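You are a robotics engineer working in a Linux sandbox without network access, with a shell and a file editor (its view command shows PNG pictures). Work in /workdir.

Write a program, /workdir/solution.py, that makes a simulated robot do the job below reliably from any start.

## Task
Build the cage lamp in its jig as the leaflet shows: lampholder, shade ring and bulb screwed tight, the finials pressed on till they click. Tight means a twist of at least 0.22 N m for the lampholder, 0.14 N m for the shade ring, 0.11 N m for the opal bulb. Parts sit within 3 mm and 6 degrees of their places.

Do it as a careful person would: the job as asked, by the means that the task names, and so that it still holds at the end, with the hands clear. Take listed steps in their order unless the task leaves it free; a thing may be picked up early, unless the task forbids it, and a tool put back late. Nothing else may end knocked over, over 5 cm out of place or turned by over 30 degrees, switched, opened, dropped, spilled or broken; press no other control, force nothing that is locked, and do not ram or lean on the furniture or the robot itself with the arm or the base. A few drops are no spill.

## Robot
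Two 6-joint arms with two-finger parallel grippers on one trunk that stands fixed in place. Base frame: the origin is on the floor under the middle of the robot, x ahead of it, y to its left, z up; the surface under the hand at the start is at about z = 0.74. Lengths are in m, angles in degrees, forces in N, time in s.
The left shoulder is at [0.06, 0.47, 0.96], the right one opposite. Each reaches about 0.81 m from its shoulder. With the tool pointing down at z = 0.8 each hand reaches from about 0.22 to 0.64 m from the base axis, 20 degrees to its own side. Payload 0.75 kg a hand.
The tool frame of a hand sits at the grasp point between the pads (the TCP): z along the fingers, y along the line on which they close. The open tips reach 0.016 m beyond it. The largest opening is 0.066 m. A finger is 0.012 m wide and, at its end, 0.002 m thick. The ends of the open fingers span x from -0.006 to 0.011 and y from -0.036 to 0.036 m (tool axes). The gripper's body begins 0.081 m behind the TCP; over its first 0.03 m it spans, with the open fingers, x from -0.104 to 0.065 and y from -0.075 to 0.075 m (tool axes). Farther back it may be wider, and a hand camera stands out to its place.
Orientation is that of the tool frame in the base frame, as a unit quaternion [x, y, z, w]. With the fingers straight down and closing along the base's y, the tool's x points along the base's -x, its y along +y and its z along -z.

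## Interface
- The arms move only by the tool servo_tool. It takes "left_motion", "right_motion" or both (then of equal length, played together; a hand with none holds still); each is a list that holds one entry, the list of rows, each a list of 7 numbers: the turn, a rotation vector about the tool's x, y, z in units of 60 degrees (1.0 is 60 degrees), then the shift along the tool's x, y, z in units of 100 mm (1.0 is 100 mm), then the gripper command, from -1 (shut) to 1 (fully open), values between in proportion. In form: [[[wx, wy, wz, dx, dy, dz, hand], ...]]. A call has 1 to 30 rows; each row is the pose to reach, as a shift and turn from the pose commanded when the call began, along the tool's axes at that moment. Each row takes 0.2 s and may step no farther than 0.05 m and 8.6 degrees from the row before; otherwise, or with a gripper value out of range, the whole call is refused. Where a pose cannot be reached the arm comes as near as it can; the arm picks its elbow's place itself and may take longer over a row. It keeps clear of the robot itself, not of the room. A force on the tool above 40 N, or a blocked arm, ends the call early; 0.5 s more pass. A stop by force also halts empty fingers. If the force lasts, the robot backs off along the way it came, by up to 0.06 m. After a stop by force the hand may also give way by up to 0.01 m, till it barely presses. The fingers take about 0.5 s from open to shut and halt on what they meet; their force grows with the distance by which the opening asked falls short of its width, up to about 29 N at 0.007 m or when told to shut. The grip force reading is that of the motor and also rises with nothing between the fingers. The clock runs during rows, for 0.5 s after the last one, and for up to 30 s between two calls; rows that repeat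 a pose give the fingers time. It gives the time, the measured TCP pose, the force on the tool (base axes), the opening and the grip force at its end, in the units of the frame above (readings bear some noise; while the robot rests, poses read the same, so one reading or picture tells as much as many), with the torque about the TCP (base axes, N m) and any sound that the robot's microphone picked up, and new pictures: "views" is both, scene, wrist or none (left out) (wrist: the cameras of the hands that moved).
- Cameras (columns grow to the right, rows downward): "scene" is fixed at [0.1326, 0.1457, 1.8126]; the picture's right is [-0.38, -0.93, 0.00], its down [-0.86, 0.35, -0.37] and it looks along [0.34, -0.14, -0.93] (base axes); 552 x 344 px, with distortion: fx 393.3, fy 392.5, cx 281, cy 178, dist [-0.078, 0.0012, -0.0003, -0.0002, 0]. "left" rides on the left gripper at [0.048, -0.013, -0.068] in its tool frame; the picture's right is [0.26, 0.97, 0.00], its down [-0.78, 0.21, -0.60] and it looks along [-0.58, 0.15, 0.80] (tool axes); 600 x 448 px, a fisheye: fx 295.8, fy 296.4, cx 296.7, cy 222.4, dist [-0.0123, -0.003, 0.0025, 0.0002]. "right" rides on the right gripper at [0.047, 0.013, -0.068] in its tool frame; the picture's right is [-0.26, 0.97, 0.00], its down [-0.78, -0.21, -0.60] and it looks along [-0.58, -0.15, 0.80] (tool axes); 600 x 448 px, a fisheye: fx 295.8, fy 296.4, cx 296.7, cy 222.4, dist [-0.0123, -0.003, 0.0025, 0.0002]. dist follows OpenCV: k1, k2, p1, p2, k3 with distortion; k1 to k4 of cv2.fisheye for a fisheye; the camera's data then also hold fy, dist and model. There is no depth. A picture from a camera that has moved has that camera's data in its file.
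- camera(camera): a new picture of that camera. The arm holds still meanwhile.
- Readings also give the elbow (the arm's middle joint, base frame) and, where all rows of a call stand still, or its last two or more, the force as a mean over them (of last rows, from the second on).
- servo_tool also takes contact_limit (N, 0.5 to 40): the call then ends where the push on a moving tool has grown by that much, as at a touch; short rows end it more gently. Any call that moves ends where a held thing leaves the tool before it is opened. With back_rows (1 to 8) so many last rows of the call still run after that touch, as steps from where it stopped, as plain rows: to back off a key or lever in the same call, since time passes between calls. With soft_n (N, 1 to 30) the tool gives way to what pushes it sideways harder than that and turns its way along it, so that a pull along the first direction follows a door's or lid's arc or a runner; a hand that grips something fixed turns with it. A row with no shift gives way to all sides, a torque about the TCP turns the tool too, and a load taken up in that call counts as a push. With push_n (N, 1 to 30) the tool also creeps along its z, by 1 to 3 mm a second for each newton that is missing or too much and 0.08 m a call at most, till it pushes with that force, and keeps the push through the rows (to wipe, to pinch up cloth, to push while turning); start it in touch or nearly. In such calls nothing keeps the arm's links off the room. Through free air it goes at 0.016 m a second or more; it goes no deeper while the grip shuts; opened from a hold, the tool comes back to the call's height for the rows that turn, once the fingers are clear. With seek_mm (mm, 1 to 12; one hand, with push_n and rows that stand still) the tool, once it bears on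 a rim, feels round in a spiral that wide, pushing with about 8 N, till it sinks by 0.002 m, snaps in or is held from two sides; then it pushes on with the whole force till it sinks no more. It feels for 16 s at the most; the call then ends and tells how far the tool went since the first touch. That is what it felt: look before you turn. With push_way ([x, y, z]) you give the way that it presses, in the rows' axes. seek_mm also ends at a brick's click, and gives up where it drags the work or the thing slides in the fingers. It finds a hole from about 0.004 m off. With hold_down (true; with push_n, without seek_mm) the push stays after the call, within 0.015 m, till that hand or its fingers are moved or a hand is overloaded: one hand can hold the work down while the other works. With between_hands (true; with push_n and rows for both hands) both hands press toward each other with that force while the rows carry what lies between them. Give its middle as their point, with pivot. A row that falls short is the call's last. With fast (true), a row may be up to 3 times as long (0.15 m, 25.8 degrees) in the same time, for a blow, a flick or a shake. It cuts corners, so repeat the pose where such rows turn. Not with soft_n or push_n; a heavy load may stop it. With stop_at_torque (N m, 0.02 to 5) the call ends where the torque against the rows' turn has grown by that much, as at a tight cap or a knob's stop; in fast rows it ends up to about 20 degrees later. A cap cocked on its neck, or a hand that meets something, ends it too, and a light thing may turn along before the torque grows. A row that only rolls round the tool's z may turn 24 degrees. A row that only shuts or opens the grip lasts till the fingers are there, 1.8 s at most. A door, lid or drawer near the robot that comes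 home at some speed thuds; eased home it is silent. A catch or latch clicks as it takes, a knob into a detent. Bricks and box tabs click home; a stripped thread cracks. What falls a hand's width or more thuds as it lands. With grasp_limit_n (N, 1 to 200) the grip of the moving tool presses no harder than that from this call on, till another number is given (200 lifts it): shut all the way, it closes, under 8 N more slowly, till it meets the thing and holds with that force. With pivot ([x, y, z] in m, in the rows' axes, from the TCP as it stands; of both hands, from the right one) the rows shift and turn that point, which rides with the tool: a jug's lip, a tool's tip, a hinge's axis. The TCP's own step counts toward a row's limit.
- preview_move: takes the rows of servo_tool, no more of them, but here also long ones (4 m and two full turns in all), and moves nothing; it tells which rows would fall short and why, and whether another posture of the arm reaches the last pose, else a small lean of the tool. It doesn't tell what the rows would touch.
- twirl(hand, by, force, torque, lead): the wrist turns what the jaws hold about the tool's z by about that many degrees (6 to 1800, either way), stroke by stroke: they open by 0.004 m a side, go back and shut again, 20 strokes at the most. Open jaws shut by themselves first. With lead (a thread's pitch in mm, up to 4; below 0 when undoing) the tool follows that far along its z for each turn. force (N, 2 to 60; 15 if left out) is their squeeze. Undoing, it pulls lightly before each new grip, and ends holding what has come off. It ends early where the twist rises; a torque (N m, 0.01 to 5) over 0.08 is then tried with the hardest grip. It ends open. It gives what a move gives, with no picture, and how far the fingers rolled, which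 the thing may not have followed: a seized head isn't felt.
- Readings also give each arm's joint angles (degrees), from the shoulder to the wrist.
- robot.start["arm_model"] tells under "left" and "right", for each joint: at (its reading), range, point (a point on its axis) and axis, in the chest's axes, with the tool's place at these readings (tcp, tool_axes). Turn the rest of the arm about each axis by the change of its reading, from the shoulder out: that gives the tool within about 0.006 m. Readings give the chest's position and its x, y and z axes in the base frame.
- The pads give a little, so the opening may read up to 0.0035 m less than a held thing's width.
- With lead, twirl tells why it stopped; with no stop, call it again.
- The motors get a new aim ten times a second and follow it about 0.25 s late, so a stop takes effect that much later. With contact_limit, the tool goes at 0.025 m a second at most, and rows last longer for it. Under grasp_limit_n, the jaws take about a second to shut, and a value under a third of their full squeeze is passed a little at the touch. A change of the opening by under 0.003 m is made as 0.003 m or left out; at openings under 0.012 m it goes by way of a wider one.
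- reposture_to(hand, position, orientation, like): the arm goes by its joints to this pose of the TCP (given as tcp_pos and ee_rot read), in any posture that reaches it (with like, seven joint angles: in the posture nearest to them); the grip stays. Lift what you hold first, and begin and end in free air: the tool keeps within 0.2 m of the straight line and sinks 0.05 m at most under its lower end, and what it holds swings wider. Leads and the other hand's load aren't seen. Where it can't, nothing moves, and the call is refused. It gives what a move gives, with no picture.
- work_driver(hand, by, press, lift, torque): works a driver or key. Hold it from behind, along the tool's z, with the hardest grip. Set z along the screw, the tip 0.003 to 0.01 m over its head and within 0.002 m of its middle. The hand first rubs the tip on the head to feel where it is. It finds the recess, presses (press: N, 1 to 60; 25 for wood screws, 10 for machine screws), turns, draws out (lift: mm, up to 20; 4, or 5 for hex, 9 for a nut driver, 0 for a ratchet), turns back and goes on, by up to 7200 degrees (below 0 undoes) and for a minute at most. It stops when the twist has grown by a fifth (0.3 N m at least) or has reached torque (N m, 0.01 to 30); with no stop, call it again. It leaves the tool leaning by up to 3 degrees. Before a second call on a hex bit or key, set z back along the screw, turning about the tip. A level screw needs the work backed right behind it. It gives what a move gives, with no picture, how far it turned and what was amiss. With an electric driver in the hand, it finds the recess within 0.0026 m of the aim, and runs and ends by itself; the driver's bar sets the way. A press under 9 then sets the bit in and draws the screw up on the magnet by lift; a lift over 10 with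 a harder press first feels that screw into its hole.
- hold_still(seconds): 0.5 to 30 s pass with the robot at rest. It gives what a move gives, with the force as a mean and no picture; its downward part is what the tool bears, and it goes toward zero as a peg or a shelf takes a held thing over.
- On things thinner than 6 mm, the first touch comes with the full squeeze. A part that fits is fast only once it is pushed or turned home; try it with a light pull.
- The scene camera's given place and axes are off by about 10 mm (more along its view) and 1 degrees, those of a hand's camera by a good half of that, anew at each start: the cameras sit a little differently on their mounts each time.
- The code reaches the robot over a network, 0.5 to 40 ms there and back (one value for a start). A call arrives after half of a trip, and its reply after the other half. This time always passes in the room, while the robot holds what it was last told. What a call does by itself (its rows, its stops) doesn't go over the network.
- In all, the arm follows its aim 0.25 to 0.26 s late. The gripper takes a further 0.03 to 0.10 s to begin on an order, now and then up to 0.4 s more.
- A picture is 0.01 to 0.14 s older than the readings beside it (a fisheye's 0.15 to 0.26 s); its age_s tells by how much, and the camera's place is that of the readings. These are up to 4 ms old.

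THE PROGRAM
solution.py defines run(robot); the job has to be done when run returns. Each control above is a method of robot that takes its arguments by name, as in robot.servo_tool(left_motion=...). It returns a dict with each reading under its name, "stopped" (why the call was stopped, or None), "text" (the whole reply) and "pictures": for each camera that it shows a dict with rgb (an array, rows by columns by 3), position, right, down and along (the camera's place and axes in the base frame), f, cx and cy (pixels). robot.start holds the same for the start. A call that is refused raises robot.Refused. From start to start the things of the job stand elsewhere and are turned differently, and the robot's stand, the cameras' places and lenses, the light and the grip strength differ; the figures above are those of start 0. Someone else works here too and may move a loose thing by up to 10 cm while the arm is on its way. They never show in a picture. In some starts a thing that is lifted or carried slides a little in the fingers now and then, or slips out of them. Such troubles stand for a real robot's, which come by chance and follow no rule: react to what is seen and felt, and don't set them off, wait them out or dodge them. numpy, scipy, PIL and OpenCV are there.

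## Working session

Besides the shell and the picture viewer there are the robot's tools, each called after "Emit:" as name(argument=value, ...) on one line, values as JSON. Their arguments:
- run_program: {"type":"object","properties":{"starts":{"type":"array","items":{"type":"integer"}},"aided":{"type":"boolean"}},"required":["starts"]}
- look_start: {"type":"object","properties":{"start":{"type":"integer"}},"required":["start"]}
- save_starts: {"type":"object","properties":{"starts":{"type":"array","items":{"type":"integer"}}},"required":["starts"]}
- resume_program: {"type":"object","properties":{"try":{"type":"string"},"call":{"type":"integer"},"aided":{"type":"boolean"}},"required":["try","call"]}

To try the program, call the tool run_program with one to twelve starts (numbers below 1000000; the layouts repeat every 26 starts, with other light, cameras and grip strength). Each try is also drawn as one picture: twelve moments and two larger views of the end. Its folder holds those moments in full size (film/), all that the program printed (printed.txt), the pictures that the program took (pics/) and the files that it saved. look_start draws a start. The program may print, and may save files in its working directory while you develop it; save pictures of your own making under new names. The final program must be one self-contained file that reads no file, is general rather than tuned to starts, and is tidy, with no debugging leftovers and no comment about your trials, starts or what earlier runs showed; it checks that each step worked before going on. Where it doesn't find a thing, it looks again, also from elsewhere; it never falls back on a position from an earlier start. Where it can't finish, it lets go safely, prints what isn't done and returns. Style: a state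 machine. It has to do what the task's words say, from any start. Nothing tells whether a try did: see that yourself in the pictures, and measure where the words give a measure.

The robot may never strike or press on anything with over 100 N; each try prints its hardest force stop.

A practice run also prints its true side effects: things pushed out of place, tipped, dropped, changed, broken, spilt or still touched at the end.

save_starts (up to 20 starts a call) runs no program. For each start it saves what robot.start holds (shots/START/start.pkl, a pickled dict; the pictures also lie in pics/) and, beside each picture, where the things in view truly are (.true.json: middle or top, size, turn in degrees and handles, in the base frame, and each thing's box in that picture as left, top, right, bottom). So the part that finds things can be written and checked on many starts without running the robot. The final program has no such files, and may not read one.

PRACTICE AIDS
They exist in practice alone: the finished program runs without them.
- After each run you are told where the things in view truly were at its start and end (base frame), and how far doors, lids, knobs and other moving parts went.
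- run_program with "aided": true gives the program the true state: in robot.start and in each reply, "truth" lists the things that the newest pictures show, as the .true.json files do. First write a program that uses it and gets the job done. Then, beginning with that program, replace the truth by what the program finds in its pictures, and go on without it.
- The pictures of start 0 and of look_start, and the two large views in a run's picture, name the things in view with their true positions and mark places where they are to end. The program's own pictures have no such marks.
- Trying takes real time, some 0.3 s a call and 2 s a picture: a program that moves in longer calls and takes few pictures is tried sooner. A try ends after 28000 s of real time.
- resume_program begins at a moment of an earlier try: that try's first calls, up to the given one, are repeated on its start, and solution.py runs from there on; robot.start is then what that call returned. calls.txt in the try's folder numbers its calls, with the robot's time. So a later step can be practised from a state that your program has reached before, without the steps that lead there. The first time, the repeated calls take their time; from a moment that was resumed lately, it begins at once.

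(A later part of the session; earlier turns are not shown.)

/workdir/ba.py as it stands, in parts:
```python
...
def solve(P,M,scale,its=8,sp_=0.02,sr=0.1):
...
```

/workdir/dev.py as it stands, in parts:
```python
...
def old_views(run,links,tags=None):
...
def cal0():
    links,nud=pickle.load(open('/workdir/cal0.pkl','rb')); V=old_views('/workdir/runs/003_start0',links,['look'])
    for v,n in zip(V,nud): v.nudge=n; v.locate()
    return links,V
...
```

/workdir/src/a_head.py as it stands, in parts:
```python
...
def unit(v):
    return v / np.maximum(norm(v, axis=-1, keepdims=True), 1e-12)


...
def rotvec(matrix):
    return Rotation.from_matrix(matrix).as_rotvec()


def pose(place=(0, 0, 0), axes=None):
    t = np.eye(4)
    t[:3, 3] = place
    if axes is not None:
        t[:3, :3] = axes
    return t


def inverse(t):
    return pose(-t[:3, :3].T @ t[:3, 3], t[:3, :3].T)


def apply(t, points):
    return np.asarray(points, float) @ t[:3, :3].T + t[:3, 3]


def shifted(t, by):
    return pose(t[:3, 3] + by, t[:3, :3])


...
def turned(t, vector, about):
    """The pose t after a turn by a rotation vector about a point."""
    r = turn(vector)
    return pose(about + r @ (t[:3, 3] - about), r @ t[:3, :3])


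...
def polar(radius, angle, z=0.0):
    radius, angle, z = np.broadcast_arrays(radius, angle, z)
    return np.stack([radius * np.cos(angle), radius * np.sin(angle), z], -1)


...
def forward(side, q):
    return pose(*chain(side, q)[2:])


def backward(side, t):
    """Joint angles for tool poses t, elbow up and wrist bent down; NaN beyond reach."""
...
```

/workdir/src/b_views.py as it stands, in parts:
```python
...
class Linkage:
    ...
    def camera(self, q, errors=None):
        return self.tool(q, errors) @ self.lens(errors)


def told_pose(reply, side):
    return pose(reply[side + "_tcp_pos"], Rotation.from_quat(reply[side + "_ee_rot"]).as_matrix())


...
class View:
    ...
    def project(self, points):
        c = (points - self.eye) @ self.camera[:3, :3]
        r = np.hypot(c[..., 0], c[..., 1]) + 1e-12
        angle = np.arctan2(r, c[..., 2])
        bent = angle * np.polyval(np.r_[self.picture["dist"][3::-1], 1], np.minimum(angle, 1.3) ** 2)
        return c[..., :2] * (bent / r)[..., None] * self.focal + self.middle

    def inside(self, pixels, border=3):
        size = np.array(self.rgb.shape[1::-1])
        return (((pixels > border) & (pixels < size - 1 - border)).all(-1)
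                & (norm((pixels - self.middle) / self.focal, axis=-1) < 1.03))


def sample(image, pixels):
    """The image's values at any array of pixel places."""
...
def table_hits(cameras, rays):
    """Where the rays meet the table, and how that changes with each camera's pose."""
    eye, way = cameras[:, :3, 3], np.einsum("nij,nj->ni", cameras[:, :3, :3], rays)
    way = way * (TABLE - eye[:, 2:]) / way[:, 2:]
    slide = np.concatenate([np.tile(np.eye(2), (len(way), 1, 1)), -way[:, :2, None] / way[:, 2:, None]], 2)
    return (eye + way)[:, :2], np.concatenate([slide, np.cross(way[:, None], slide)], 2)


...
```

View /workdir/v/a.png

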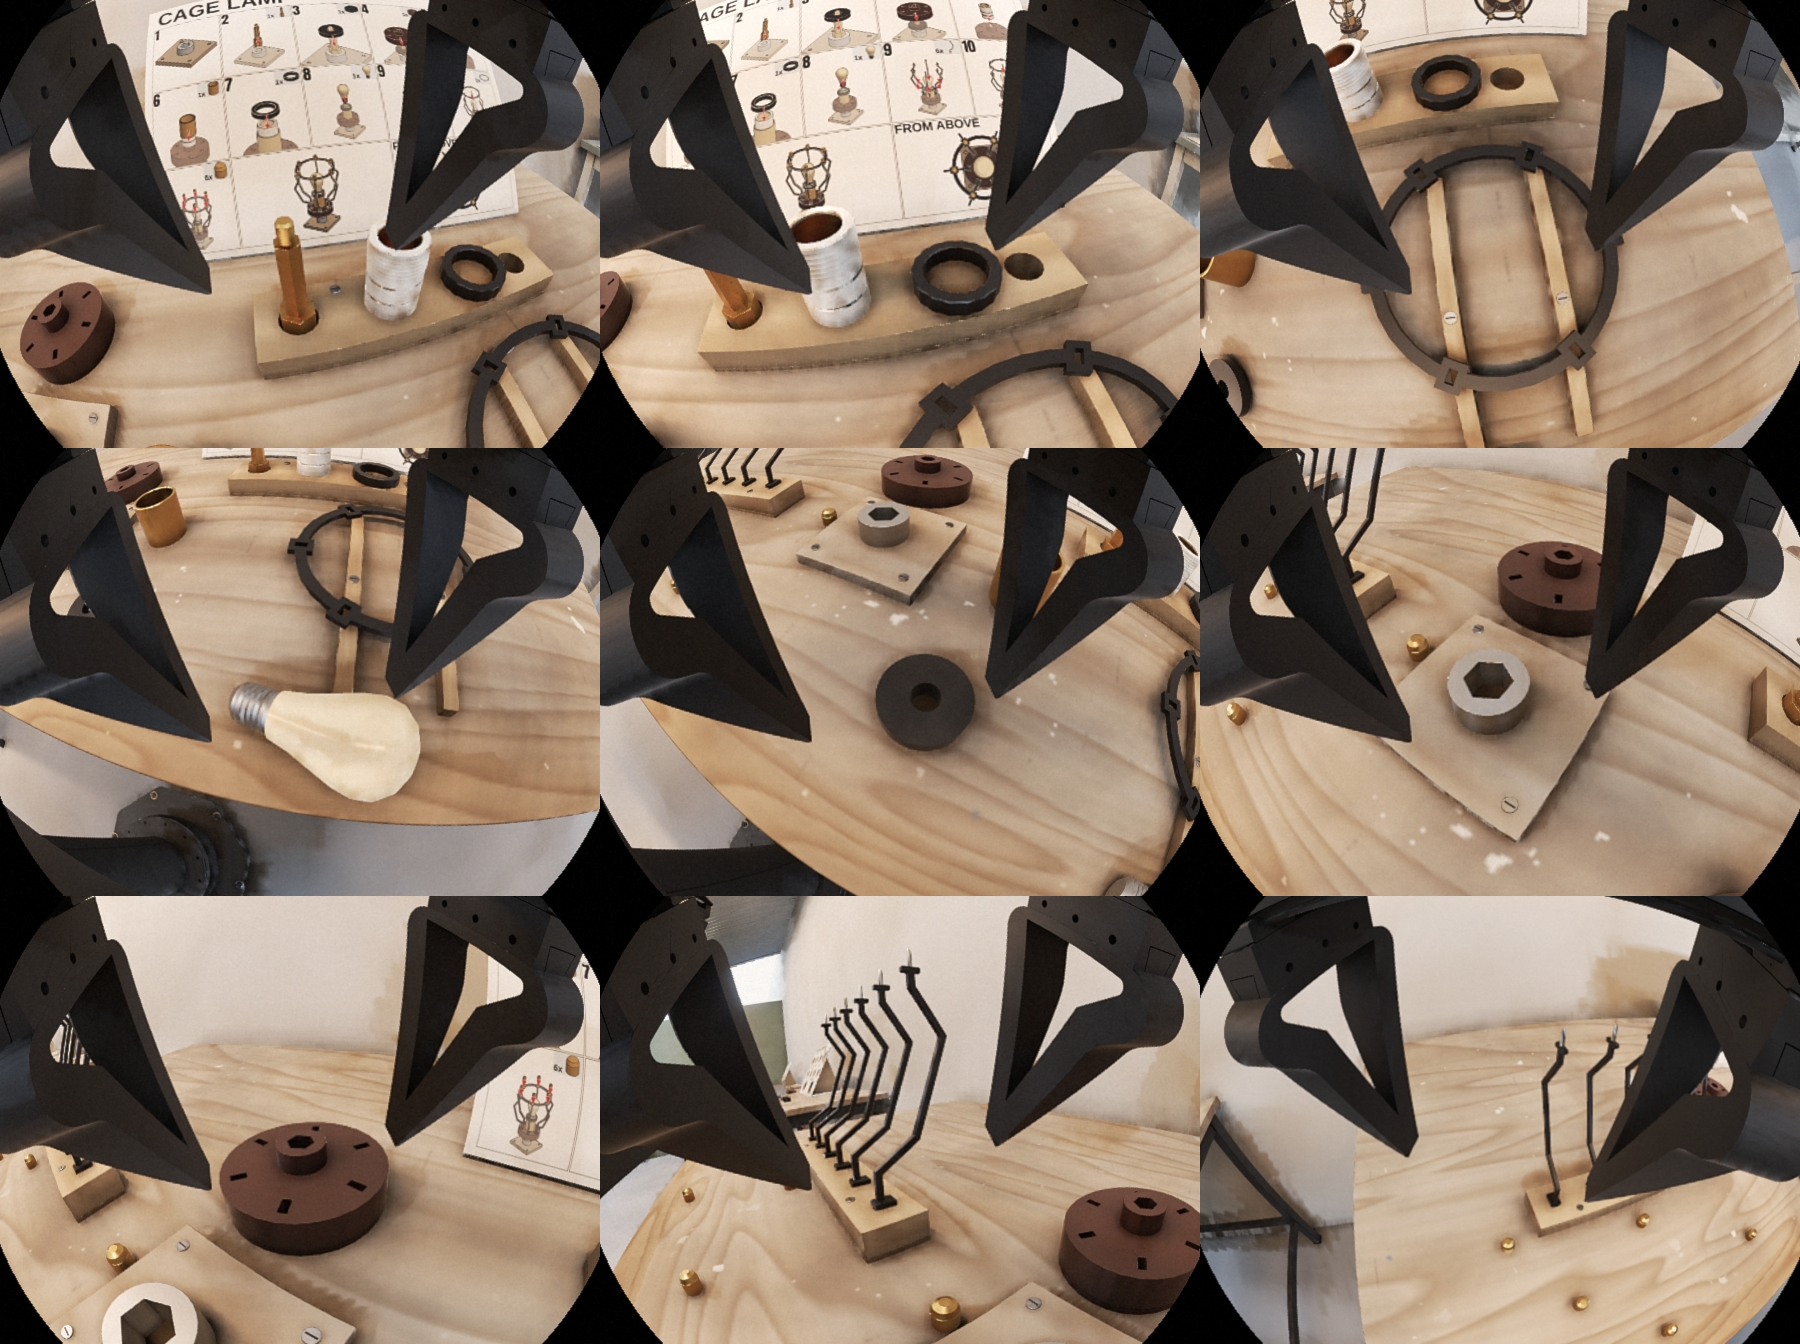

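```bash
cd /workdir; cat exp/e3.py; cat > t.py <<'E'
exec(open('dev.py').read())
L=[]
for r in ('004','005'): L+=[o for o in pickle.load(open(f'runs/{r}_start0/log.pkl','rb')) if 'time_s' in o]
print(L[-1]['text'][:1500])
def jac(side,q):
    t=forward(side,q); J=[]
    for e in np.eye(6):
        u=forward(side,q+1e-6*e); J.append(np.r_[u[:3,3]-t[:3,3],rotvec(u[:3,:3]@t[:3,:3].T)]/1e-6)
    return np.array(J).T
for s in SIDES:
    X=[];Y=[];Q=[];D=[]
    for o in L:
        if o['side']!=s or o['stopped']: continue
        q=backward(s,told_pose(o,s)); c=backward(s,pose(o['cmdp'],o['cmdR']))
        qr=rad(np.delete(o[s+'_joint angles'],2))
        if not np.isfinite(q+c).all() or np.abs(q-qr).max()>0.05 or np.abs(c-q).max()>0.06 or q[4]<0.3 or q[2]<0.6: continue
        X.append(c-q); Y.append(jac(s,q).T@np.r_[o[s+'_ft_force'],o[s+'_torque']]); Q.append(q); D.append(q-qr)
    X=np.array(X);Y=np.array(Y);Q=np.array(Q);print(s,len(X),'ik-read',np.degrees(np.mean(D,0)),np.degrees(np.std(D,0)))
    for j in range(6):
        A=np.c_[X[:,j],np.ones(len(X))]; k=np.linalg.lstsq(A,Y[:,j],rcond=None)[0]
        print(j,'K',k,'res',np.std(Y[:,j]-A@k),'lag pct',np.degrees(np.percentile(X[:,j],[5,25,50,75,95])))
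E
python t.py
```

```text
def run(robot):
    r=Arm(robot,'right'); l=Arm(robot,'left')
    try:
        l.move(ori(-10),[0.28,0.45,1.08])
        P=np.array([0.475,-0.05,0.87]); R=ori(45,20)
        r.move(R,P+[0,0,0.05]); r.move(R,P-[0,0,0.04]); r.move(R,P,hold=0,tag='A')
        for i in range(8): r.move(R,P,hold=0,tag='A')
        for i in range(3): r.move(R,P,hold=20,tag='A')
        for name,d in (('rad',[.707,.707,0]),('tan',[-.707,.707,0]),('z',[0,0,1])):
            for k in list(range(1,9))+list(range(7,-5,-1))+[0]:
                r.move(R,P+np.array(d)*k*0.001,hold=0,tag=name)
        for k in range(1,9): r.move(R,P-[0,0,0.005*k],hold=0,tag='down')
        for k in range(7,-3,-1): r.move(R,P-[0,0,0.005*k],hold=0,tag='up')
        for k in list(range(1,6))+list(range(4,-3,-1)): r.move(ori(45+k*0.5,20),r.p,hold=0,tag='yaw')
        G=np.array([0.40,-0.10,1.0])
        r.move(ori(45,0),G)
        for yaw in (45,90,135,180,0,-45,-90):
            r.move(ori(yaw,0),G,g=1 if yaw>=45 else 0)
            l.move(ori(-60,55),[0.33,0.10,1.06],hold=3,views='both',tag='grip')
        r.move(ori(0,0),G,g=1)
        l.move(ori(-90,60),[0.36,0.07,1.02],hold=3,views='wrist',tag='grip')
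        r.move(ori(90,0),G,g=1)
        l.move(ori(-90,60),[0.36,0.07,1.02],hold=3,views='wrist',tag='grip')
        r.move(ori(90,0),G,g=-1,hold=3)
        l.move(ori(-90,60),[0.36,0.07,1.02],hold=3,views='wrist',tag='grip')
    finally: dump()
time_s: 135.3
left_tcp_pos: [0.3579, 0.0706, 1.0209]
left_ee_rot: [0.614, 0.611, -0.354, 0.352]
left_ft_force: [-4.8, 2.9, -0.2]
left_mean force: [-4.83, 2.97, 0.12]
left_torque: [0.09, -0.1, 0.08]
left_width: 0.0659
left_gripper_force: 0.1
left_joint angles: [37.2, 8.5, 0.0, 106.5, 71.2, 46.9, -97.3]
left_elbow: [0.142, 0.4079, 1.2481]
right_tcp_pos: [0.4009, -0.0999, 0.9952]
right_ee_rot: [-0.706, 0.708, 0.001, -0.004]
right_ft_force: [7.4, 7.6, 3.0]
right_mean force: [4.91, 5.63, 1.31]
right_torque: [-0.26, 0.13, 0.02]
right_width: 0.0
right_gripper_force: 22.3
right_joint angles: [47.3, 30.9, 0.0, 57.6, 0.0, 92.1, -42.6]
right_elbow: [0.1989, -0.319, 1.1871]
left joints allow a turn about the tool's z of: [70.0, -270.0]
chest position: [-0.0, -0.0002, 0.9599]
chest axes: [[1.0, 0.0, 0.0], [0.0, 1.0, 0.0], [0.0, 0.0, 1.0]]
left 53 ik-read [ 0.   -0.03 -0.01 -0.02  0.    0.07] [0.04 0.05 0.07 0.09 0.08 0.1 ]
0 K [-33.43   0.19] res 0.39822300249716663 lag pct [-0.15 -0.03  0.04  0.17  0.45]
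1 K [5.36 0.28] res 0.651255608782922 lag pct [-0.82 -0.42  0.29  0.42  0.61]
2 K [-268.52   -0.68] res 1.4783688378086381 lag pct [-0.87 -0.59 -0.23 -0.11  0.41]
3 K [-11.6   -0.03] res 0.1644571982573592 lag pct [-0.71 -0.43 -0.25  0.03  0.38]
4 K [15.84  0.38] res 1.5044087154507886 lag pct [-0.35 -0.09  0.01  0.12  0.49]
5 K [ 1.19 -0.01] res 0.03941631847627395 lag pct [-0.45 -0.2  -0.03  0.17  0.49]
right 180 ik-read [ 0.   -0.04  0.02  0.01 -0.02  0.03] [0.04 0.05 0.09 0.07 0.09 0.09]
0 K [-24.48   0.  ] res 0.29786601267413026 lag pct [-0.18  0.03  0.07  0.12  0.26]
1 K [-60.41   0.26] res 1.190034979548144 lag pct [-1.42 -1.06 -0.62  0.03  0.55]
2 K [-230.35    0.11] res 1.3617103823971717 lag pct [-0.68 -0.37 -0.02  0.25  0.6 ]
3 K [-5.83 -0.03] res 0.10542891445542395 lag pct [-0.75 -0.27 -0.19 -0.08  0.11]
4 K [74.74  0.01] res 1.2886762337875355 lag pct [-0.46 -0.26 -0.07  0.13  0.35]
5 K [ 0.96 -0.  ] res 0.03676852763637814 lag pct [-0.28  0.13  0.26  0.33  0.53]
```

```bash
cd /workdir; cat > t.py <<'E'
exec(open('dev.py').read())
from scipy.optimize import least_squares
L=[]
for r in ('004','005'): L+=[o for o in pickle.load(open(f'runs/{r}_start0/log.pkl','rb')) if 'time_s' in o]
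def jac(side,q):
    t=forward(side,q); J=[]
    for e in np.eye(6):
        u=forward(side,q+1e-6*e); J.append(np.r_[u[:3,3]-t[:3,3],rotvec(u[:3,:3]@t[:3,:3].T)]/1e-6)
    return np.array(J).T
for s in SIDES:
    X=[];Y=[];Q=[];JJ=[]
    for o in L:
        if o['side']!=s or o['stopped']: continue
        q=backward(s,told_pose(o,s)); c=backward(s,pose(o['cmdp'],o['cmdR']))
        qr=rad(np.delete(o[s+'_joint angles'],2))
        if not np.isfinite(q+c).all() or np.abs(q-qr).max()>0.05 or np.abs(c-q).max()>0.06 or q[4]<0.3 or q[2]<0.6: continue
        X.append(c-q); Y.append(np.r_[o.get(s+'_mean force',o[s+'_ft_force']),o[s+'_torque']]); Q.append(q); JJ.append(jac(s,q))
    X=np.array(X);Y=np.array(Y);Q=np.array(Q);JJ=np.array(JJ)
    print(s,'std',Y.std(0))
    # free regression: wrench = Jinv^T (K lag + b)
    for name,f in (('full',lambda J:np.linalg.inv(J.T)),('sep',lambda J:np.vstack([np.linalg.pinv(J[:3].T),np.linalg.pinv(J[3:].T)]))):
        M=np.array([f(J) for J in JJ])
        for rows,lab in ((slice(0,3),'F'),(slice(3,6),'T')):
            A=np.concatenate([M[:,rows]*X[:,None,:],M[:,rows]],2).reshape(-1,12); y=Y[:,rows].ravel()
            k=np.linalg.lstsq(A,y,rcond=None)[0]; print(name,lab,'K',k[:6],'b',k[6:],'res',(y-A@k).reshape(-1,3).std(0))
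    tau=np.einsum('nij,ni->nj',JJ[:,3:],Y[:,3:]); tf=np.einsum('nij,ni->nj',JJ[:,:3],Y[:,:3])
    for j in range(6):
        A=np.c_[X[:,j],tf[:,j],np.ones(len(X))]; k=np.linalg.lstsq(A,tau[:,j],rcond=None)[0]; print(j,k,np.std(tau[:,j]-A@k),np.std(tau[:,j]))
E
python t.py
```

```text
left std [6.06 4.62 2.93 0.13 0.17 0.06]
full F K [  -9.73 -136.6   -88.81  -33.72   54.96   18.9 ] b [-0.17  0.35  0.3   0.17  0.2   0.21] res [3.06 2.14 1.89]
full T K [ -6.17 -15.68   6.78  -6.92 -13.36   2.75] b [ 0.3  -0.54 -0.17  0.09  0.14  0.  ] res [0.11 0.13 0.05]
sep F K [ -69.15  -99.44 -422.23 -134.8  -252.89    0.  ] b [ 0.1   1.28 -3.02 -0.78  2.74  0.  ] res [3.34 2.41 2.16]
sep T K [  7.22 -16.55 -11.33  -3.5  -66.1    3.08] b [ 1.14e-01 -2.23e+08  2.23e+08 -3.71e-02 -1.98e-01  1.17e-01] res [0.12 0.14 0.07]
0 [-1.21 -0.07  0.01] 0.055367319935108544 0.060204351186339974
1 [-4.47 -0.16  0.08] 0.16522150079937836 0.2031815071087916
2 [-4.58 -0.04  0.04] 0.18543900396102558 0.2031815071017919
3 [-3.41  0.09 -0.03] 0.07330085355707211 0.07843314908205849
4 [-23.13  -0.04   0.06] 0.17354434590313825 0.21196015530420162
5 [ 1.19  0.   -0.01] 0.03941631847627395 0.04001030743627905
right std [5.42 5.19 2.55 0.17 0.18 0.03]
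full F K [ -21.26  -92.64 -102.1    14.07   52.55    5.09] b [ 0.75 -0.71 -0.38 -0.21 -0.74 -0.73] res [3.08 3.08 1.68]
full T K [ -3.42   7.69  -6.55  -5.26 -16.02   1.78] b [ 0.14  0.02  0.13  0.03  0.08 -0.  ] res [0.13 0.12 0.03]
sep F K [ -43.38 -127.68 -398.59   -6.46 -234.21    0.  ] b [-0.21  0.83 -1.95  0.73  2.44  0.  ] res [3.08 3.   1.84]
sep T K [  1.14  15.96  22.05  -5.94 -79.33   2.31] b [ 2.67e-02 -2.51e+08  2.51e+08 -2.79e-02 -2.95e-01  2.59e-02] res [0.13 0.13 0.04]
0 [-3.04  0.    0.  ] 0.032076686204545256 0.032979370657352576
1 [-5.13 -0.14  0.04] 0.1466070362410191 0.2393322839543622
2 [ 2.14 -0.06 -0.01] 0.1767876233746087 0.23933228393386588
3 [-5.78 -0.18 -0.02] 0.06351236093254854 0.06988635755957254
4 [-27.46  -0.06  -0.06] 0.16400477329653199 0.2398462186453829
5 [ 0.96  0.   -0.  ] 0.03676852763637814 0.03696811200551975
```

```bash
cd /workdir; cat > t.py <<'E'
exec(open('dev.py').read())
L=[o for o in pickle.load(open(f'runs/005_start0/log.pkl','rb')) if 'time_s' in o]
def jac(side,q):
    t=forward(side,q); J=[]
    for e in np.eye(6):
        u=forward(side,q+1e-6*e); J.append(np.r_[u[:3,3]-t[:3,3],rotvec(u[:3,:3]@t[:3,:3].T)]/1e-6)
    return np.array(J).T
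s='right'
for i,o in enumerate(L):
    if o['side']!=s or o['tag'] in ('grip','','tan','yaw') or (o['tag'] in('A','z') and i%2): continue
    q=backward(s,told_pose(o,s)); c=backward(s,pose(o['cmdp'],o['cmdR'])); J=jac(s,q)
    print(o['tag'],np.degrees(q[[1,2,4]]),'lag',np.degrees(c-q),'tau',J.T@np.r_[o[s+'_ft_force'],o[s+'_torque']],o[s+'_ft_force'],o[s+'_torque'])
E
python t.py
```

```text
A [40.91 69.28 51.39] lag [ 0.06 -1.21 -0.55 -0.02  0.17  0.2 ] tau [-0.35  2.68  1.48 -0.14  0.07 -0.  ] [0.4, -0.4, -5.0] [0.13, -0.22, -0.02]
A [40.8  69.34 51.28] lag [ 0.05 -1.11 -0.6  -0.11  0.29  0.28] tau [-0.37  3.01  1.7  -0.11  0.14 -0.  ] [0.4, -0.5, -5.5] [0.15, -0.17, 0.0]
A [40.85 69.09 51.6 ] lag [ 0.06 -1.15 -0.35 -0.14 -0.03  0.15] tau [ 0.55  2.48  1.12  0.13 -0.12 -0.01] [0.1, 1.4, -4.8] [0.15, -0.17, 0.01]
A [40.78 69.11 51.54] lag [ 0.07 -1.09 -0.37 -0.08  0.03  0.13] tau [-0.13  2.13  0.76 -0.07 -0.27 -0.01] [1.4, 1.1, -4.3] [0.12, -0.18, 0.0]
A [40.67 68.87 51.67] lag [ 0.02 -0.97 -0.13  0.04 -0.1   0.07] tau [-0.44  1.77  0.32 -0.11 -0.47  0.02] [2.5, 1.5, -3.8] [0.12, -0.13, -0.02]
A [40.45 68.83 51.59] lag [ 0.08 -0.75 -0.09 -0.27 -0.03  0.28] tau [ 0.01  1.41  0.04  0.   -0.51  0.01] [2.3, 2.4, -3.1] [0.05, -0.07, -0.02]
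rad [40.46 68.76 51.65] lag [ 0.08 -0.55 -0.41 -0.27  0.1   0.28] tau [ 0.02  2.05  1.65 -0.01  0.43  0.02] [-1.7, -1.6, -3.5] [0.15, -0.19, -0.03]
rad [40.43 68.64 51.69] lag [ 0.08 -0.31 -0.68 -0.22  0.23  0.26] tau [ 0.    2.27  2.94 -0.02  1.33 -0.02] [-5.2, -5.3, -3.1] [0.19, -0.2, 0.02]
rad [40.45 68.19 52.  ] lag [ 0.06 -0.12 -0.62 -0.16  0.1   0.25] tau [-0.41  1.82  3.18 -0.12  1.69 -0.02] [-6.3, -7.4, -2.0] [0.2, -0.19, 0.02]
rad [40.42 67.8  52.01] lag [ 0.08  0.12 -0.63 -0.27  0.27  0.33] tau [0.25 0.58 2.68 0.08 1.72 0.01] [-7.9, -7.4, 0.2] [0.23, -0.2, 0.0]
rad [40.44 67.28 52.29] lag [ 0.05  0.32 -0.5  -0.15  0.17  0.28] tau [-0.68  1.24  3.74 -0.17  2.34  0.01] [-8.9, -10.6, -0.5] [0.21, -0.2, -0.01]
rad [40.52 66.91 52.43] lag [ 0.09  0.46 -0.54 -0.25  0.21  0.37] tau [0.26 0.98 3.75 0.08 2.44 0.  ] [-10.6, -10.1, 0.0] [0.23, -0.21, 0.0]
rad [40.68 66.6  52.73] lag [ 0.07  0.52 -0.63 -0.16  0.1   0.3 ] tau [ 0.59  1.21  3.87  0.12  2.5  -0.01] [-10.9, -9.6, -0.3] [0.15, -0.2, 0.0]
rad [40.99 66.13 52.89] lag [ 0.04  0.42 -0.56 -0.15  0.12  0.26] tau [0.22 1.24 3.9  0.06 2.49 0.  ] [-10.6, -10.2, -0.4] [0.22, -0.21, 0.0]
rad [40.99 66.12 52.91] lag [ 0.04  0.21 -0.15 -0.15 -0.08  0.27] tau [-0.49  0.05  1.13 -0.17  0.86 -0.01] [-2.9, -4.1, 0.6] [-0.01, -0.05, 0.0]
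rad [40.99 66.13 52.89] lag [ 0.04 -0.01  0.25 -0.15 -0.25  0.27] tau [-0.11 -0.76 -1.03  0.   -0.42  0.03] [2.2, 2.0, 1.2] [-0.14, 0.17, -0.02]
rad [40.94 66.62 52.58] lag [ 0.07 -0.17  0.15 -0.2  -0.12  0.28] tau [-0.09 -1.31 -2.62 -0.01 -1.46 -0.01] [6.2, 6.0, 1.3] [-0.16, 0.19, 0.02]
rad [40.96 66.79 52.63] lag [ 0.04 -0.42  0.38 -0.17 -0.35  0.23] tau [ 0.01 -0.96 -2.99 -0.01 -1.88  0.02] [7.8, 8.0, 0.3] [-0.2, 0.15, -0.03]
rad [40.95 67.   52.44] lag [ 0.06 -0.62  0.57 -0.18 -0.34  0.26] tau [ 0.26 -1.48 -3.19  0.04 -1.86 -0.01] [7.2, 7.9, 1.2] [-0.19, 0.14, 0.0]
rad [40.92 67.63 52.1 ] lag [ 0.03 -0.8   0.33 -0.15 -0.18  0.22] tau [ 0.28 -0.67 -3.28  0.02 -2.16 -0.01] [9.0, 9.8, -0.5] [-0.27, 0.18, -0.01]
rad [40.84 68.11 51.82] lag [ 0.04 -0.93  0.24 -0.2  -0.07  0.2 ] tau [-0.03 -0.99 -3.5  -0.03 -2.24  0.01] [9.3, 9.4, -0.1] [-0.2, 0.15, -0.02]
rad [40.82 68.52 51.67] lag [ 0.06 -1.13  0.22 -0.19 -0.1   0.22] tau [ 0.48  0.05 -3.47  0.1  -2.56 -0.  ] [10.5, 11.8, -2.3] [-0.22, 0.17, -0.01]
rad [40.82 68.51 51.68] lag [ 0.06 -1.33  0.61 -0.19 -0.29  0.23] tau [-0.12 -0.02 -3.55 -0.05 -2.59 -0.02] [11.4, 11.2, -2.2] [-0.21, 0.2, 0.02]
rad [40.7  69.13 51.35] lag [ 0.05 -1.42  0.38 -0.13 -0.13  0.29] tau [ 0.68 -0.28 -4.18  0.13 -2.98 -0.04] [11.8, 13.5, -2.2] [-0.21, 0.16, 0.03]
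rad [40.52 69.29 51.36] lag [ 0.05 -1.45  0.59 -0.13 -0.31  0.3 ] tau [ 0.07  0.04 -3.75 -0.01 -2.74  0.02] [11.7, 12.1, -2.5] [-0.24, 0.16, -0.04]
rad [40.38 69.62 51.27] lag [ 0.06 -1.52  0.65 -0.19 -0.4   0.33] tau [ 0.34  0.37 -3.87  0.07 -2.93 -0.03] [12.4, 13.3, -3.3] [-0.21, 0.21, 0.03]
rad [40.37 69.33 51.43] lag [ 0.06 -0.68 -0.59 -0.27  0.14  0.37] tau [ 0.17  2.6   2.48  0.    0.86 -0.01] [-3.4, -3.0, -4.1] [0.15, -0.22, -0.01]
z [40.28 68.58 51.89] lag [ 0.11 -0.72  0.01 -0.24 -0.03  0.34] tau [0.14 1.88 2.23 0.14 0.95 0.07] [-3.9, -3.5, -2.7] [0.21, -0.09, -0.04]
z [40.23 68.61 51.91] lag [ 0.11 -0.81 -0.17 -0.24  0.24  0.34] tau [ 0.    0.98 -0.13  0.05 -0.58  0.01] [1.9, 1.9, -2.5] [0.21, -0.13, 0.01]
z [40.15 68.67 51.94] lag [ 0.11 -0.87 -0.38 -0.23  0.49  0.28] tau [-0.66  1.72  0.42 -0.13 -0.42  0.04] [2.3, 0.8, -3.7] [0.2, -0.16, -0.03]
z [40.16 68.57 52.39] lag [ 0.12 -1.01 -0.44 -0.26  0.33  0.31] tau [-0.11  2.1   1.58 -0.01  0.35 -0.  ] [-1.2, -1.5, -3.7] [0.2, -0.16, 0.01]
z [40.14 68.46 52.51] lag [ 0.12 -0.86 -0.18 -0.26 -0.08  0.31] tau [ 0.02  1.37  0.11  0.05 -0.35  0.02] [2.2, 2.3, -2.7] [-0.03, 0.08, -0.01]
z [40.11 68.47 52.44] lag [ 0.1  -0.69 -0.03 -0.2  -0.3   0.27] tau [-0.03  0.96 -0.15  0.01 -0.28  0.02] [2.6, 2.6, -1.7] [-0.21, 0.22, -0.02]
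z [40.07 68.54 52.14] lag [ 0.13 -0.51  0.05 -0.24 -0.28  0.36] tau [-0.23  0.47  0.03 -0.04  0.01 -0.01] [1.4, 0.8, -0.6] [-0.16, 0.21, 0.02]
z [40.12 68.45 51.93] lag [ 0.09 -0.42  0.29 -0.25 -0.36  0.33] tau [-0.23 -0.52 -1.14 -0.02 -0.59 -0.01] [3.1, 2.5, 0.6] [-0.1, 0.18, 0.03]
z [40.06 68.53 51.64] lag [ 0.12 -0.23  0.35 -0.32 -0.35  0.54] tau [-0.22 -0.92 -1.04 -0.03 -0.33  0.01] [2.1, 1.6, 1.6] [-0.17, 0.21, 0.0]
z [40.1  68.48 51.54] lag [ 0.11 -0.12  0.54 -0.26 -0.54  0.5 ] tau [ 0.44 -0.86 -0.79  0.18 -0.14  0.03] [0.7, 1.8, 1.7] [-0.18, 0.26, -0.01]
down [40.03 68.66 51.18] lag [ 0.09  0.02  0.43 -0.25 -0.32  0.38] tau [-0.38 -1.41 -1.51 -0.03 -0.53  0.05] [2.8, 2.0, 2.3] [-0.15, 0.23, -0.03]
down [40.04 68.98 50.39] lag [ 0.07  0.38  0.45 -0.15 -0.23  0.3 ] tau [ 0.32 -2.11 -1.95  0.14 -0.61  0.02] [2.1, 2.9, 3.5] [-0.17, 0.25, 0.0]
down [40.38 69.29 49.73] lag [ 0.05  0.42  0.45 -0.15 -0.27  0.29] tau [-0.5  -2.44 -2.03 -0.09 -0.57  0.04] [2.7, 1.6, 4.1] [-0.19, 0.22, -0.03]
down [40.77 69.65 48.98] lag [ 0.03  0.42  0.38 -0.14 -0.2   0.26] tau [-0.66 -1.92 -1.62 -0.12 -0.42  0.03] [2.6, 1.1, 3.3] [-0.19, 0.24, -0.02]
down [41.1  69.94 48.37] lag [ 0.05  0.5   0.36 -0.15 -0.26  0.29] tau [-0.29 -2.53 -1.93 -0.07 -0.47 -0.  ] [2.0, 1.3, 4.3] [-0.18, 0.2, 0.01]
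down [41.88 69.77 48.12] lag [ 0.04  0.13  0.8  -0.18 -0.68  0.3 ] tau [ 0.72 -0.96 -0.31  0.2   0.23  0.  ] [-1.3, 0.4, 2.2] [-0.17, 0.21, 0.01]
down [42.25 69.99 47.27] lag [ 0.05  0.18  0.81 -0.21 -0.5   0.32] tau [ 0.09 -2.36 -1.71  0.04 -0.35  0.  ] [1.3, 1.5, 4.1] [-0.2, 0.24, 0.01]
down [42.65 70.15 46.59] lag [ 0.05  0.21  0.86 -0.12 -0.47  0.17] tau [-0.16 -2.36 -1.86 -0.04 -0.48 -0.01] [2.0, 1.6, 3.9] [-0.18, 0.2, 0.02]
up [42.65 70.37 46.74] lag [ 0.05 -0.22  0.43 -0.19  0.03  0.32] tau [-0.05 -0.79 -1.09  0.03 -0.72  0.01] [1.6, 1.5, 0.4] [0.23, -0.17, 0.0]
up [42.61 70.48 47.29] lag [ 0.06 -0.61  0.08 -0.19  0.14  0.28] tau [-0.29  0.56  0.31 -0.07 -0.09  0.  ] [0.1, -0.6, -1.3] [0.18, -0.17, 0.0]
up [42.7  70.22 48.2 ] lag [ 0.07 -1.11  0.09 -0.26 -0.1   0.28] tau [-0.05  2.27  1.03  0.04 -0.13  0.05] [0.5, 0.5, -4.5] [0.22, -0.19, -0.05]
up [42.65 70.27 48.73] lag [ 0.07 -1.45 -0.24 -0.22  0.04  0.32] tau [-0.09  2.95  1.66  0.01  0.14  0.02] [-0.1, -0.3, -5.4] [0.2, -0.16, -0.01]
up [42.2  70.3  49.15] lag [ 0.05 -1.4  -0.56 -0.22  0.32  0.3 ] tau [-0.41  2.92  1.25 -0.04 -0.21  0.04] [1.4, 0.5, -5.8] [0.26, -0.19, -0.03]
up [41.9  69.9  49.85] lag [ 0.05 -1.48 -0.47 -0.21  0.31  0.29] tau [-0.74  3.68  2.19 -0.18  0.28  0.01] [0.4, -1.4, -6.6] [0.21, -0.18, 0.0]
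up [41.51 69.37 50.76] lag [ 0.06 -1.46 -0.28 -0.22  0.09  0.3 ] tau [ 0.05  2.41  0.65  0.04 -0.48  0.03] [1.9, 2.1, -5.1] [0.2, -0.17, -0.02]
up [41.15 69.09 51.41] lag [ 0.06 -1.45 -0.35 -0.21  0.16  0.3 ] tau [0.2  3.23 1.65 0.06 0.03 0.01] [0.2, 0.7, -6.0] [0.16, -0.16, -0.01]
up [40.9  68.72 52.03] lag [ 0.08 -1.55 -0.36 -0.22  0.26  0.31] tau [-0.11  3.07  1.56  0.01 -0.02  0.03] [0.5, 0.3, -5.8] [0.21, -0.18, -0.03]
up [40.53 68.31 52.91] lag [ 0.1  -1.51 -0.34 -0.28  0.1   0.36] tau [-0.22  3.28  1.76 -0.02  0.05 -0.01] [0.5, -0.1, -6.1] [0.24, -0.15, 0.03]
```

```bash
cd /workdir
cat > src/c_shapes.py <<'E'
# ------------------------------------------------------------------ shapes
# Shapes are given in millimetres, as stacks of rings that run counter-clockwise.

BEAD = 0.0025
DARK, PLAIN, BRIGHT = -1, 0, 1
SIXTHS = rad(60) * np.arange(6)


def ring(radius, z, sides=48):
    return polar(radius, np.arange(sides) * 2 * np.pi / sides, z)


def hexagon(flats, z):
    return ring(flats / np.sqrt(3), z, 6)


def oblong(x0, x1, y0, y1, z):
    return np.array([[x1, y0, z], [x1, y1, z], [x0, y1, z], [x0, y0, z]], float)


def lathe(*profile):
    return np.array([ring(radius, z) for radius, z in profile])


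def box(x0, x1, y0, y1, z0, z1):
    return np.array([oblong(x0, x1, y0, y1, z) for z in (z0, z1)])


def bar(path, across, width, depth):
    """A bar along a flat path: its width lies across the path's plane, its depth in it."""
    path, across = np.array(path, float), np.array(across, float)
    ways = unit(np.diff(path, axis=0))
    ways = np.vstack([ways[:1], unit(ways[1:] + ways[:-1]) / norm(ways[1:] + ways[:-1], axis=1)[:, None] * 2,
                      ways[-1:]])
    section = oblong(-depth / 2, depth / 2, -width / 2, width / 2, 0)
    return path[:, None] + section[:, :1] * np.cross(across, ways)[:, None] + section[:, 1:2] * across


def six_round(rings):
    return [rings @ rot(2, angle).T for angle in SIXTHS]


class Shape:
    """The edges and the skin of a thing. Solids and marks (outlines on a level face) come
    with their tone against what is around them."""

    def __init__(self, solids, marks=(), spacing=2.0):
        self.spacing, self.rows, skin = spacing, [], []
        for rings, tone in solids:
            ends = [np.broadcast_to(r.mean(0), r.shape)[None] for r in (rings[0], rings[-1])]
            a = np.concatenate([ends[0], rings, ends[1]])
            b = np.roll(a, -1, 1)
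            faces = unit(np.cross(b[1:] - a[:-1], a[1:] - b[:-1]))
            self.add(a[1:-1], b[1:-1], faces[:-1], faces[1:], tone)
            self.add(a[1:-2], a[2:-1], np.roll(faces, 1, 1)[1:-1], faces[1:-1], tone)
            for i, k in np.ndindex(faces.shape[:2]):
                corners = np.array([[a[i, k], b[i, k]], [a[i + 1, k], b[i + 1, k]]])
                u, v = (self.shares(norm(np.diff(corners, axis=n), axis=-1).max(), 2 * spacing) for n in (0, 1))
                skin.append(np.einsum("ia,jb,abc->ijc", np.c_[1 - u, u], np.c_[1 - v, v], corners).reshape(-1, 3)
                            - 2 * faces[i, k])
        for outline, tone in marks:
            after = np.roll(outline, -1, 0)
            up = np.broadcast_to(UP, outline.shape)
            self.add(outline, after, up, up, tone, np.cross(after - outline, UP))
        rows = np.concatenate(self.rows)
        self.points, self.ways, self.outward = rows[:, :3] / 1000, rows[:, 3:6], rows[:, 6:9]
        self.faces, self.tones = rows[:, 9:15].reshape(-1, 2, 3), rows[:, 15]
        self.marked = rows[:, 16] > 0
        self.sharp = (self.faces[:, 0] * self.faces[:, 1]).sum(1) < 0.8
        skin = np.concatenate(skin)
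        self.beads = skin[np.unique(np.round(skin / (1.6 * spacing)), axis=0, return_index=True)[1]] / 1000
        self.middle = (self.points.min(0) + self.points.max(0)) / 2
        self.radius = norm(self.points - self.middle, axis=1).max()

    @staticmethod
    def shares(length, spacing):
        count = max(1, round(length / spacing))
        return (np.arange(count) + 0.5) / count

    def add(self, starts, ends, one, other, tone, outward=None):
        marked = outward is not None
        columns = (starts, ends, one, other, outward if marked else one + other)
        for a, b, m, n, out in zip(*(np.reshape(c, (-1, 3)) for c in columns)):
            shares = self.shares(norm(b - a), self.spacing)[:, None]
            rest = np.r_[unit(b - a), unit(out), m, n, tone, marked]
            self.rows.append(np.hstack([a + shares * (b - a), np.tile(rest, (len(shares), 1))]))
E
cat > src/d_vision.py <<'E'
# --------------------------------------------------------------- measuring

def hidden(eye, points, spheres, depth=0.005):
    """Which points lie behind any of the spheres (rows of centre and radius)."""
    rays, ways = points - eye, spheres[:, :3] - eye
    far, near = norm(rays, axis=1), norm(ways, axis=1)
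    rays, ways = rays / far[:, None], ways / near[:, None]
    size = np.arcsin(np.minimum(spheres[:, 3] / near, 1))
    middle = unit(rays.mean(0))
    reach = np.arccos(np.clip(rays @ middle, -1, 1)).max()
    keep = (np.arccos(np.clip(ways @ middle, -1, 1)) < reach + size) & (near < far.max()) & (size < 1.5)
    return ((rays @ ways[keep].T > np.cos(size[keep])) & (near[keep] < far[:, None] - depth)).any(1)


def visible_edges(thing, place, eye, spheres, most):
    """The edge points of a thing that show from an eye, and which of them are outlines."""
    s = thing.shape
    sight = unit(apply(inverse(place), eye) - s.points)
    facing = (s.faces * sight[:, None]).sum(-1) > 0.02
    outline = (facing[:, 0] != facing[:, 1]) | (s.marked & facing[:, 0])
    keep = (outline | (facing.all(1) & s.sharp)) & (np.abs((s.ways * sight).sum(1)) < 0.93)
    index = np.flatnonzero(keep)
    index = index[np.unique(np.linspace(0, len(index) - 1, most).astype(int))]
    points = apply(place, s.points[index])
    own = np.c_[apply(place, s.beads), np.full(len(s.beads), 0.75 * BEAD)]
    index = index[~(hidden(eye, points, own, 0.007) | hidden(eye, points, spheres))]
    return index, outline[index]


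class Trace:
    """A thing's edges as one view should show them, and the steps in the picture across each."""

    PEAKS = 5

    def __init__(self, view, thing, place, spheres, reach, most=300):
        s = thing.shape
        index, outline = visible_edges(thing, place, view.eye, np.vstack([spheres, view.robot]), most)
        seen = view.inside(view.project(apply(place, s.points[index])), 6)
        index, self.outline = index[seen], outline[seen]
        self.points = apply(place, s.points[index])
        self.pixels = view.project(self.points)
        slopes = (view.project(self.points[:, None] + 1e-5 * np.eye(3)) - self.pixels[:, None]) / 1e-5
        along, out = (np.einsum("ni,nij->nj", v[index] @ place[:3, :3].T, slopes) for v in (s.ways, s.outward))
        along = unit(along)
        self.across = along[:, ::-1] * [1, -1]
        self.across *= np.where((self.across * out).sum(1) < 0, -1, 1)[:, None]
        self.slide = np.einsum("nij,nj->ni", slopes, self.across)
        self.slopes = np.hstack([self.slide, np.cross(self.points - apply(place, s.middle), self.slide)])
        self.steps, self.strengths = self.find_steps(view, along, reach, s.tones[index] * self.outline)
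        self.strengths *= np.where(self.outline, 1, 0.5)[:, None]

    def find_steps(self, view, along, reach, tones):
        if not len(along):
            return np.zeros((2, 0, self.PEAKS))
        offsets = np.arange(-reach - 2, reach + 3)
        line = self.pixels[:, None] + offsets[:, None] * self.across[:, None]
        colours = sum(sample(view.rgb, line + k * along[:, None]) for k in (-1.2, 0, 1.2)) / 3
        change = (colours[:, 2:] - colours[:, :-2]) / 2
        size = norm(change, axis=-1)
        contrast = norm(change / (colours[:, 1:-1] + 30), axis=-1)
        strength = contrast ** 2 / (contrast ** 2 + 0.06 ** 2)
        strength *= np.where((change @ [0, 1, 2]) * tones[:, None] > 0, 0.35, 1)
        before, here, after = size[:, :-2], size[:, 1:-1], size[:, 2:]
        strength = strength[:, 1:-1] * (here > before) * (here >= after)
        steps = offsets[2:-2] + (after - before) / np.maximum(4 * here - 2 * before - 2 * after, 1e-6)
        best = np.argsort(-strength, axis=1)[:, :self.PEAKS]
        return np.take_along_axis(np.clip(steps, -reach, reach), best, 1), np.take_along_axis(strength, best, 1)

    def agreement(self, offsets, width):
        """How well each step in the picture fits its edge, were the edges moved by offsets."""
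        return self.strengths * np.exp(-0.5 * ((self.steps - offsets[:, None]) / width) ** 2)


def moved(thing, place, twist):
    return shifted(turned(place, twist[3:], apply(place, thing.shape.middle)), twist[:3])


def freedom(shift=0.0, tilt=0.0, spin=0.0, lift=0.0):
    """The ways that a thing may be off, as columns of twists: metres and degrees."""
    return np.diag([shift, shift, lift, rad(tilt), rad(tilt), rad(spin)])


def search(thing, place, ways, views, spheres):
    """The pose within about two freedoms of a guess at which most edges meet steps, and how many do."""
    scale = max(v.focal[0] / norm(v.eye - apply(place, thing.shape.middle)) for v in views)
    slack = norm(ways[:3], axis=1).max() + thing.shape.radius * norm(ways[3:], axis=1).max() / 2
    reach = int(np.clip(2.5 * slack * scale, 5, 40))
    traces = [Trace(v, thing, place, spheres, reach, 500 // max(2, len(views))) for v in views]
    slopes = np.float32(np.concatenate([t.slopes for t in traces]) @ ways)
    if len(slopes) < 8:
        return place, 0.0
    grid, rows = np.arange(-reach - 4, reach + 4.5, 0.5), np.arange(len(slopes))
    steps, strengths = (np.concatenate([getattr(t, n) for t in traces]) for n in ("steps", "strengths"))
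    chance = np.random.default_rng(0)
    tries = chance.normal(size=(2000, ways.shape[1]))
    stride = 1 / np.sqrt((slopes ** 2).mean(0) * ways.shape[1] + 4)
    for width in np.geomspace(max(1.2, reach / 8), 1, 5):
        table = (strengths[..., None] * np.exp(-0.5 * ((steps[..., None] - grid) / width) ** 2)).max(1)
        cells = np.clip(2 * (np.float32(tries) @ slopes.T - grid[0]) + 0.5, 0, len(grid) - 1).astype(int)
        scores = table[rows, cells].mean(1) * (1 - 0.01 * (tries ** 2).sum(1))
        best = tries[np.argsort(-scores)[:40]]
        tries = np.vstack([best, np.repeat(best, 20, 0) + 1.5 * width * stride * chance.normal(size=(800, len(stride)))])
    return moved(thing, place, ways @ best[0]), scores.max()


class Fit:
    """Sets the poses of some things so that their edges agree with the views.
    Each guess is a thing and its freedom; things without freedom serve as landmarks."""

    def __init__(self, guesses, views, spheres_without, drift=0.0006):
        self.things = [thing for thing, _ in guesses]
        self.ways = [ways[:, norm(ways, axis=0) > 0] for _, ways in guesses]
        self.views, self.spheres = views, [spheres_without(thing) for thing in self.things]
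        self.places = [search(thing, thing.place, ways, views, spheres)[0] if ways.size else thing.place
                       for thing, ways, spheres in zip(self.things, self.ways, self.spheres)]
        self.drifts = np.zeros((len(views), 3))
        for _ in range(2):
            self.refine(drift)

    def refine(self, drift):
        ends = np.cumsum([0] + [ways.shape[1] for ways in self.ways] + [3] * len(self.views))
        traces, blocks = [], []
        for k, (thing, place, spheres) in enumerate(zip(self.things, self.places, self.spheres)):
            for n, view in enumerate(self.views, len(self.things)):
                trace = Trace(view, thing, place, spheres, 6)
                slopes = np.zeros((len(trace.points), ends[-1]))
                slopes[:, ends[k]:ends[k + 1]] = trace.slopes @ self.ways[k]
                slopes[:, ends[n]:ends[n + 1]] = trace.slide * drift
                traces.append(trace)
                blocks.append(slopes)
        change = np.zeros(ends[-1])
        for width in (2, 2, 1.5, 1.2, 1, 0.8, 0.8, 0.8):
            normal, pull = np.eye(ends[-1]), np.zeros(ends[-1])
            for trace, slopes in zip(traces, blocks):
                fits = trace.agreement(slopes @ change, width)
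                weights = 0.6 * trace.strengths * fits / (fits.sum(1, keepdims=True) + 0.1)
                normal += slopes.T @ (slopes * weights.sum(1)[:, None])
                pull += slopes.T @ (weights * trace.steps).sum(1)
            change = np.linalg.solve(normal, pull)
        spread, count = np.linalg.inv(normal), len(self.views)
        self.support, self.seen, self.doubt = [], [], []
        for k, (thing, ways) in enumerate(zip(self.things, self.ways)):
            part = slice(ends[k], ends[k + 1])
            self.places[k] = moved(thing, self.places[k], ways @ change[part])
            met = np.concatenate([t.agreement(s @ change, 1.2).max(1)[t.outline]
                                  for t, s in list(zip(traces, blocks))[k * count:(k + 1) * count]])
            self.support.append(met.sum() / max(len(met), 1))
            self.seen.append(len(met))
            self.doubt.append(np.sqrt(np.diag(ways @ spread[part, part] @ ways.T)))
        self.drifts = change[ends[len(self.things)]:].reshape(-1, 3) * drift
E
cat >> dev.py <<'E'
class T0:
    def __init__(s,shape,place): s.shape,s.place=shape,place
NONE=np.zeros((0,4))
def overlay(v,things,half=None,size=600,centre=None,gamma=0.7,spheres=NONE,draw=True,robot=False):
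    c=v.project(apply(things[0].place,things[0].shape.middle) if centre is None else np.array(centre))
    if half is None: half=1.15*things[0].shape.radius*v.focal[0]/norm(v.eye-apply(things[0].place,things[0].shape.middle))+6
    k=size/2/half; M=np.array([[-k,0,size/2+k*c[0]],[0,-k,size/2+k*c[1]]])
    im=cv2.warpAffine(v.rgb,M,(size,size),flags=cv2.INTER_CUBIC)
    im=np.ascontiguousarray((255*(np.clip(im,0,255)/255)**gamma).astype(np.uint8)[...,::-1])
    if draw:
      for t in things:
        tr=Trace(v,t,t.place,spheres(t) if callable(spheres) else spheres,4,600); a=tr.agreement(np.zeros(len(tr.points)),1.2).max(1,initial=0)/np.where(tr.outline,1,.5)
        for p,o,g in zip(tr.pixels@M[:,:2].T+M[:,2],tr.outline,a):
            cv2.circle(im,(int(p[0]*8),int(p[1]*8)),10,((0,255,0) if g>0.4 else (0,0,255)) if o else (255,200,0),-1,cv2.LINE_AA,3)
    if robot:
        for s in v.robot:
            d=norm(s[:3]-v.eye)
            if d<s[3]*1.2 or (s[:3]-v.eye)@v.camera[:3,2]<0.2*d: continue
            p=M@np.r_[v.project(s[:3]),1]; cv2.circle(im,(int(p[0]),int(p[1])),int(k*v.focal[0]*np.arcsin(s[3]/d)),(255,0,255),1,cv2.LINE_AA)
    return im
E
cat > t.py <<'E'
exec(open('dev.py').read())
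links,V=cal0()
def balls(x0,x1,y0,y1,z0,z1,r):
    g=[np.linspace(a+0.8*r,b-0.8*r,int(np.ceil((b-a-1.6*r)/(1.4*r)))+1) if b-a>2*r else [(a+b)/2] for a,b in ((x0,x1),(y0,y1),(z0,z1))]
    p=np.stack(np.meshgrid(*g),-1).reshape(-1,3); return np.c_[p,np.full(len(p),r)]
def finger():
    out=[];z=15
    while z>-62:
        x0,x1,y0,y1=(np.interp(-z,[-16,0,45,58],a) for a in ([-2,-7,-27,-33],[8,12,21,25],[0,0,3,5],[2.5,6,22,24]))
        r=max((y1-y0)/2,1.5); out.append(balls(x0,x1,y0,y1,z,z,r)); z-=1.3*r
    return np.vstack(out)/1000
F=finger(); print(len(F))
def hand(t,w):
    f=F+[0,w/2,0,0]; s=np.vstack([f,f*[1,-1,1,1]]); return np.c_[apply(t,s[:,:3]),s[:,3]]
W=old_views('runs/004_start0',links,['fing'])
for v in V+W: v.robot=hand(v.tool,v.width)
ims=[overlay(v,[],half=300,centre=v.eye+v.camera[:3,2],robot=True,gamma=0.5)[70:530] for v in [V[4],V[12]]+W[:4]]
grid(ims,3); print([v.width for v in W])
E
python t.py
```

```text
65
[0.0499, 0.033, 0.017, 0.0, 0.0658, 0.0499, 0.033, 0.017, 0.0, 0.0658]
```

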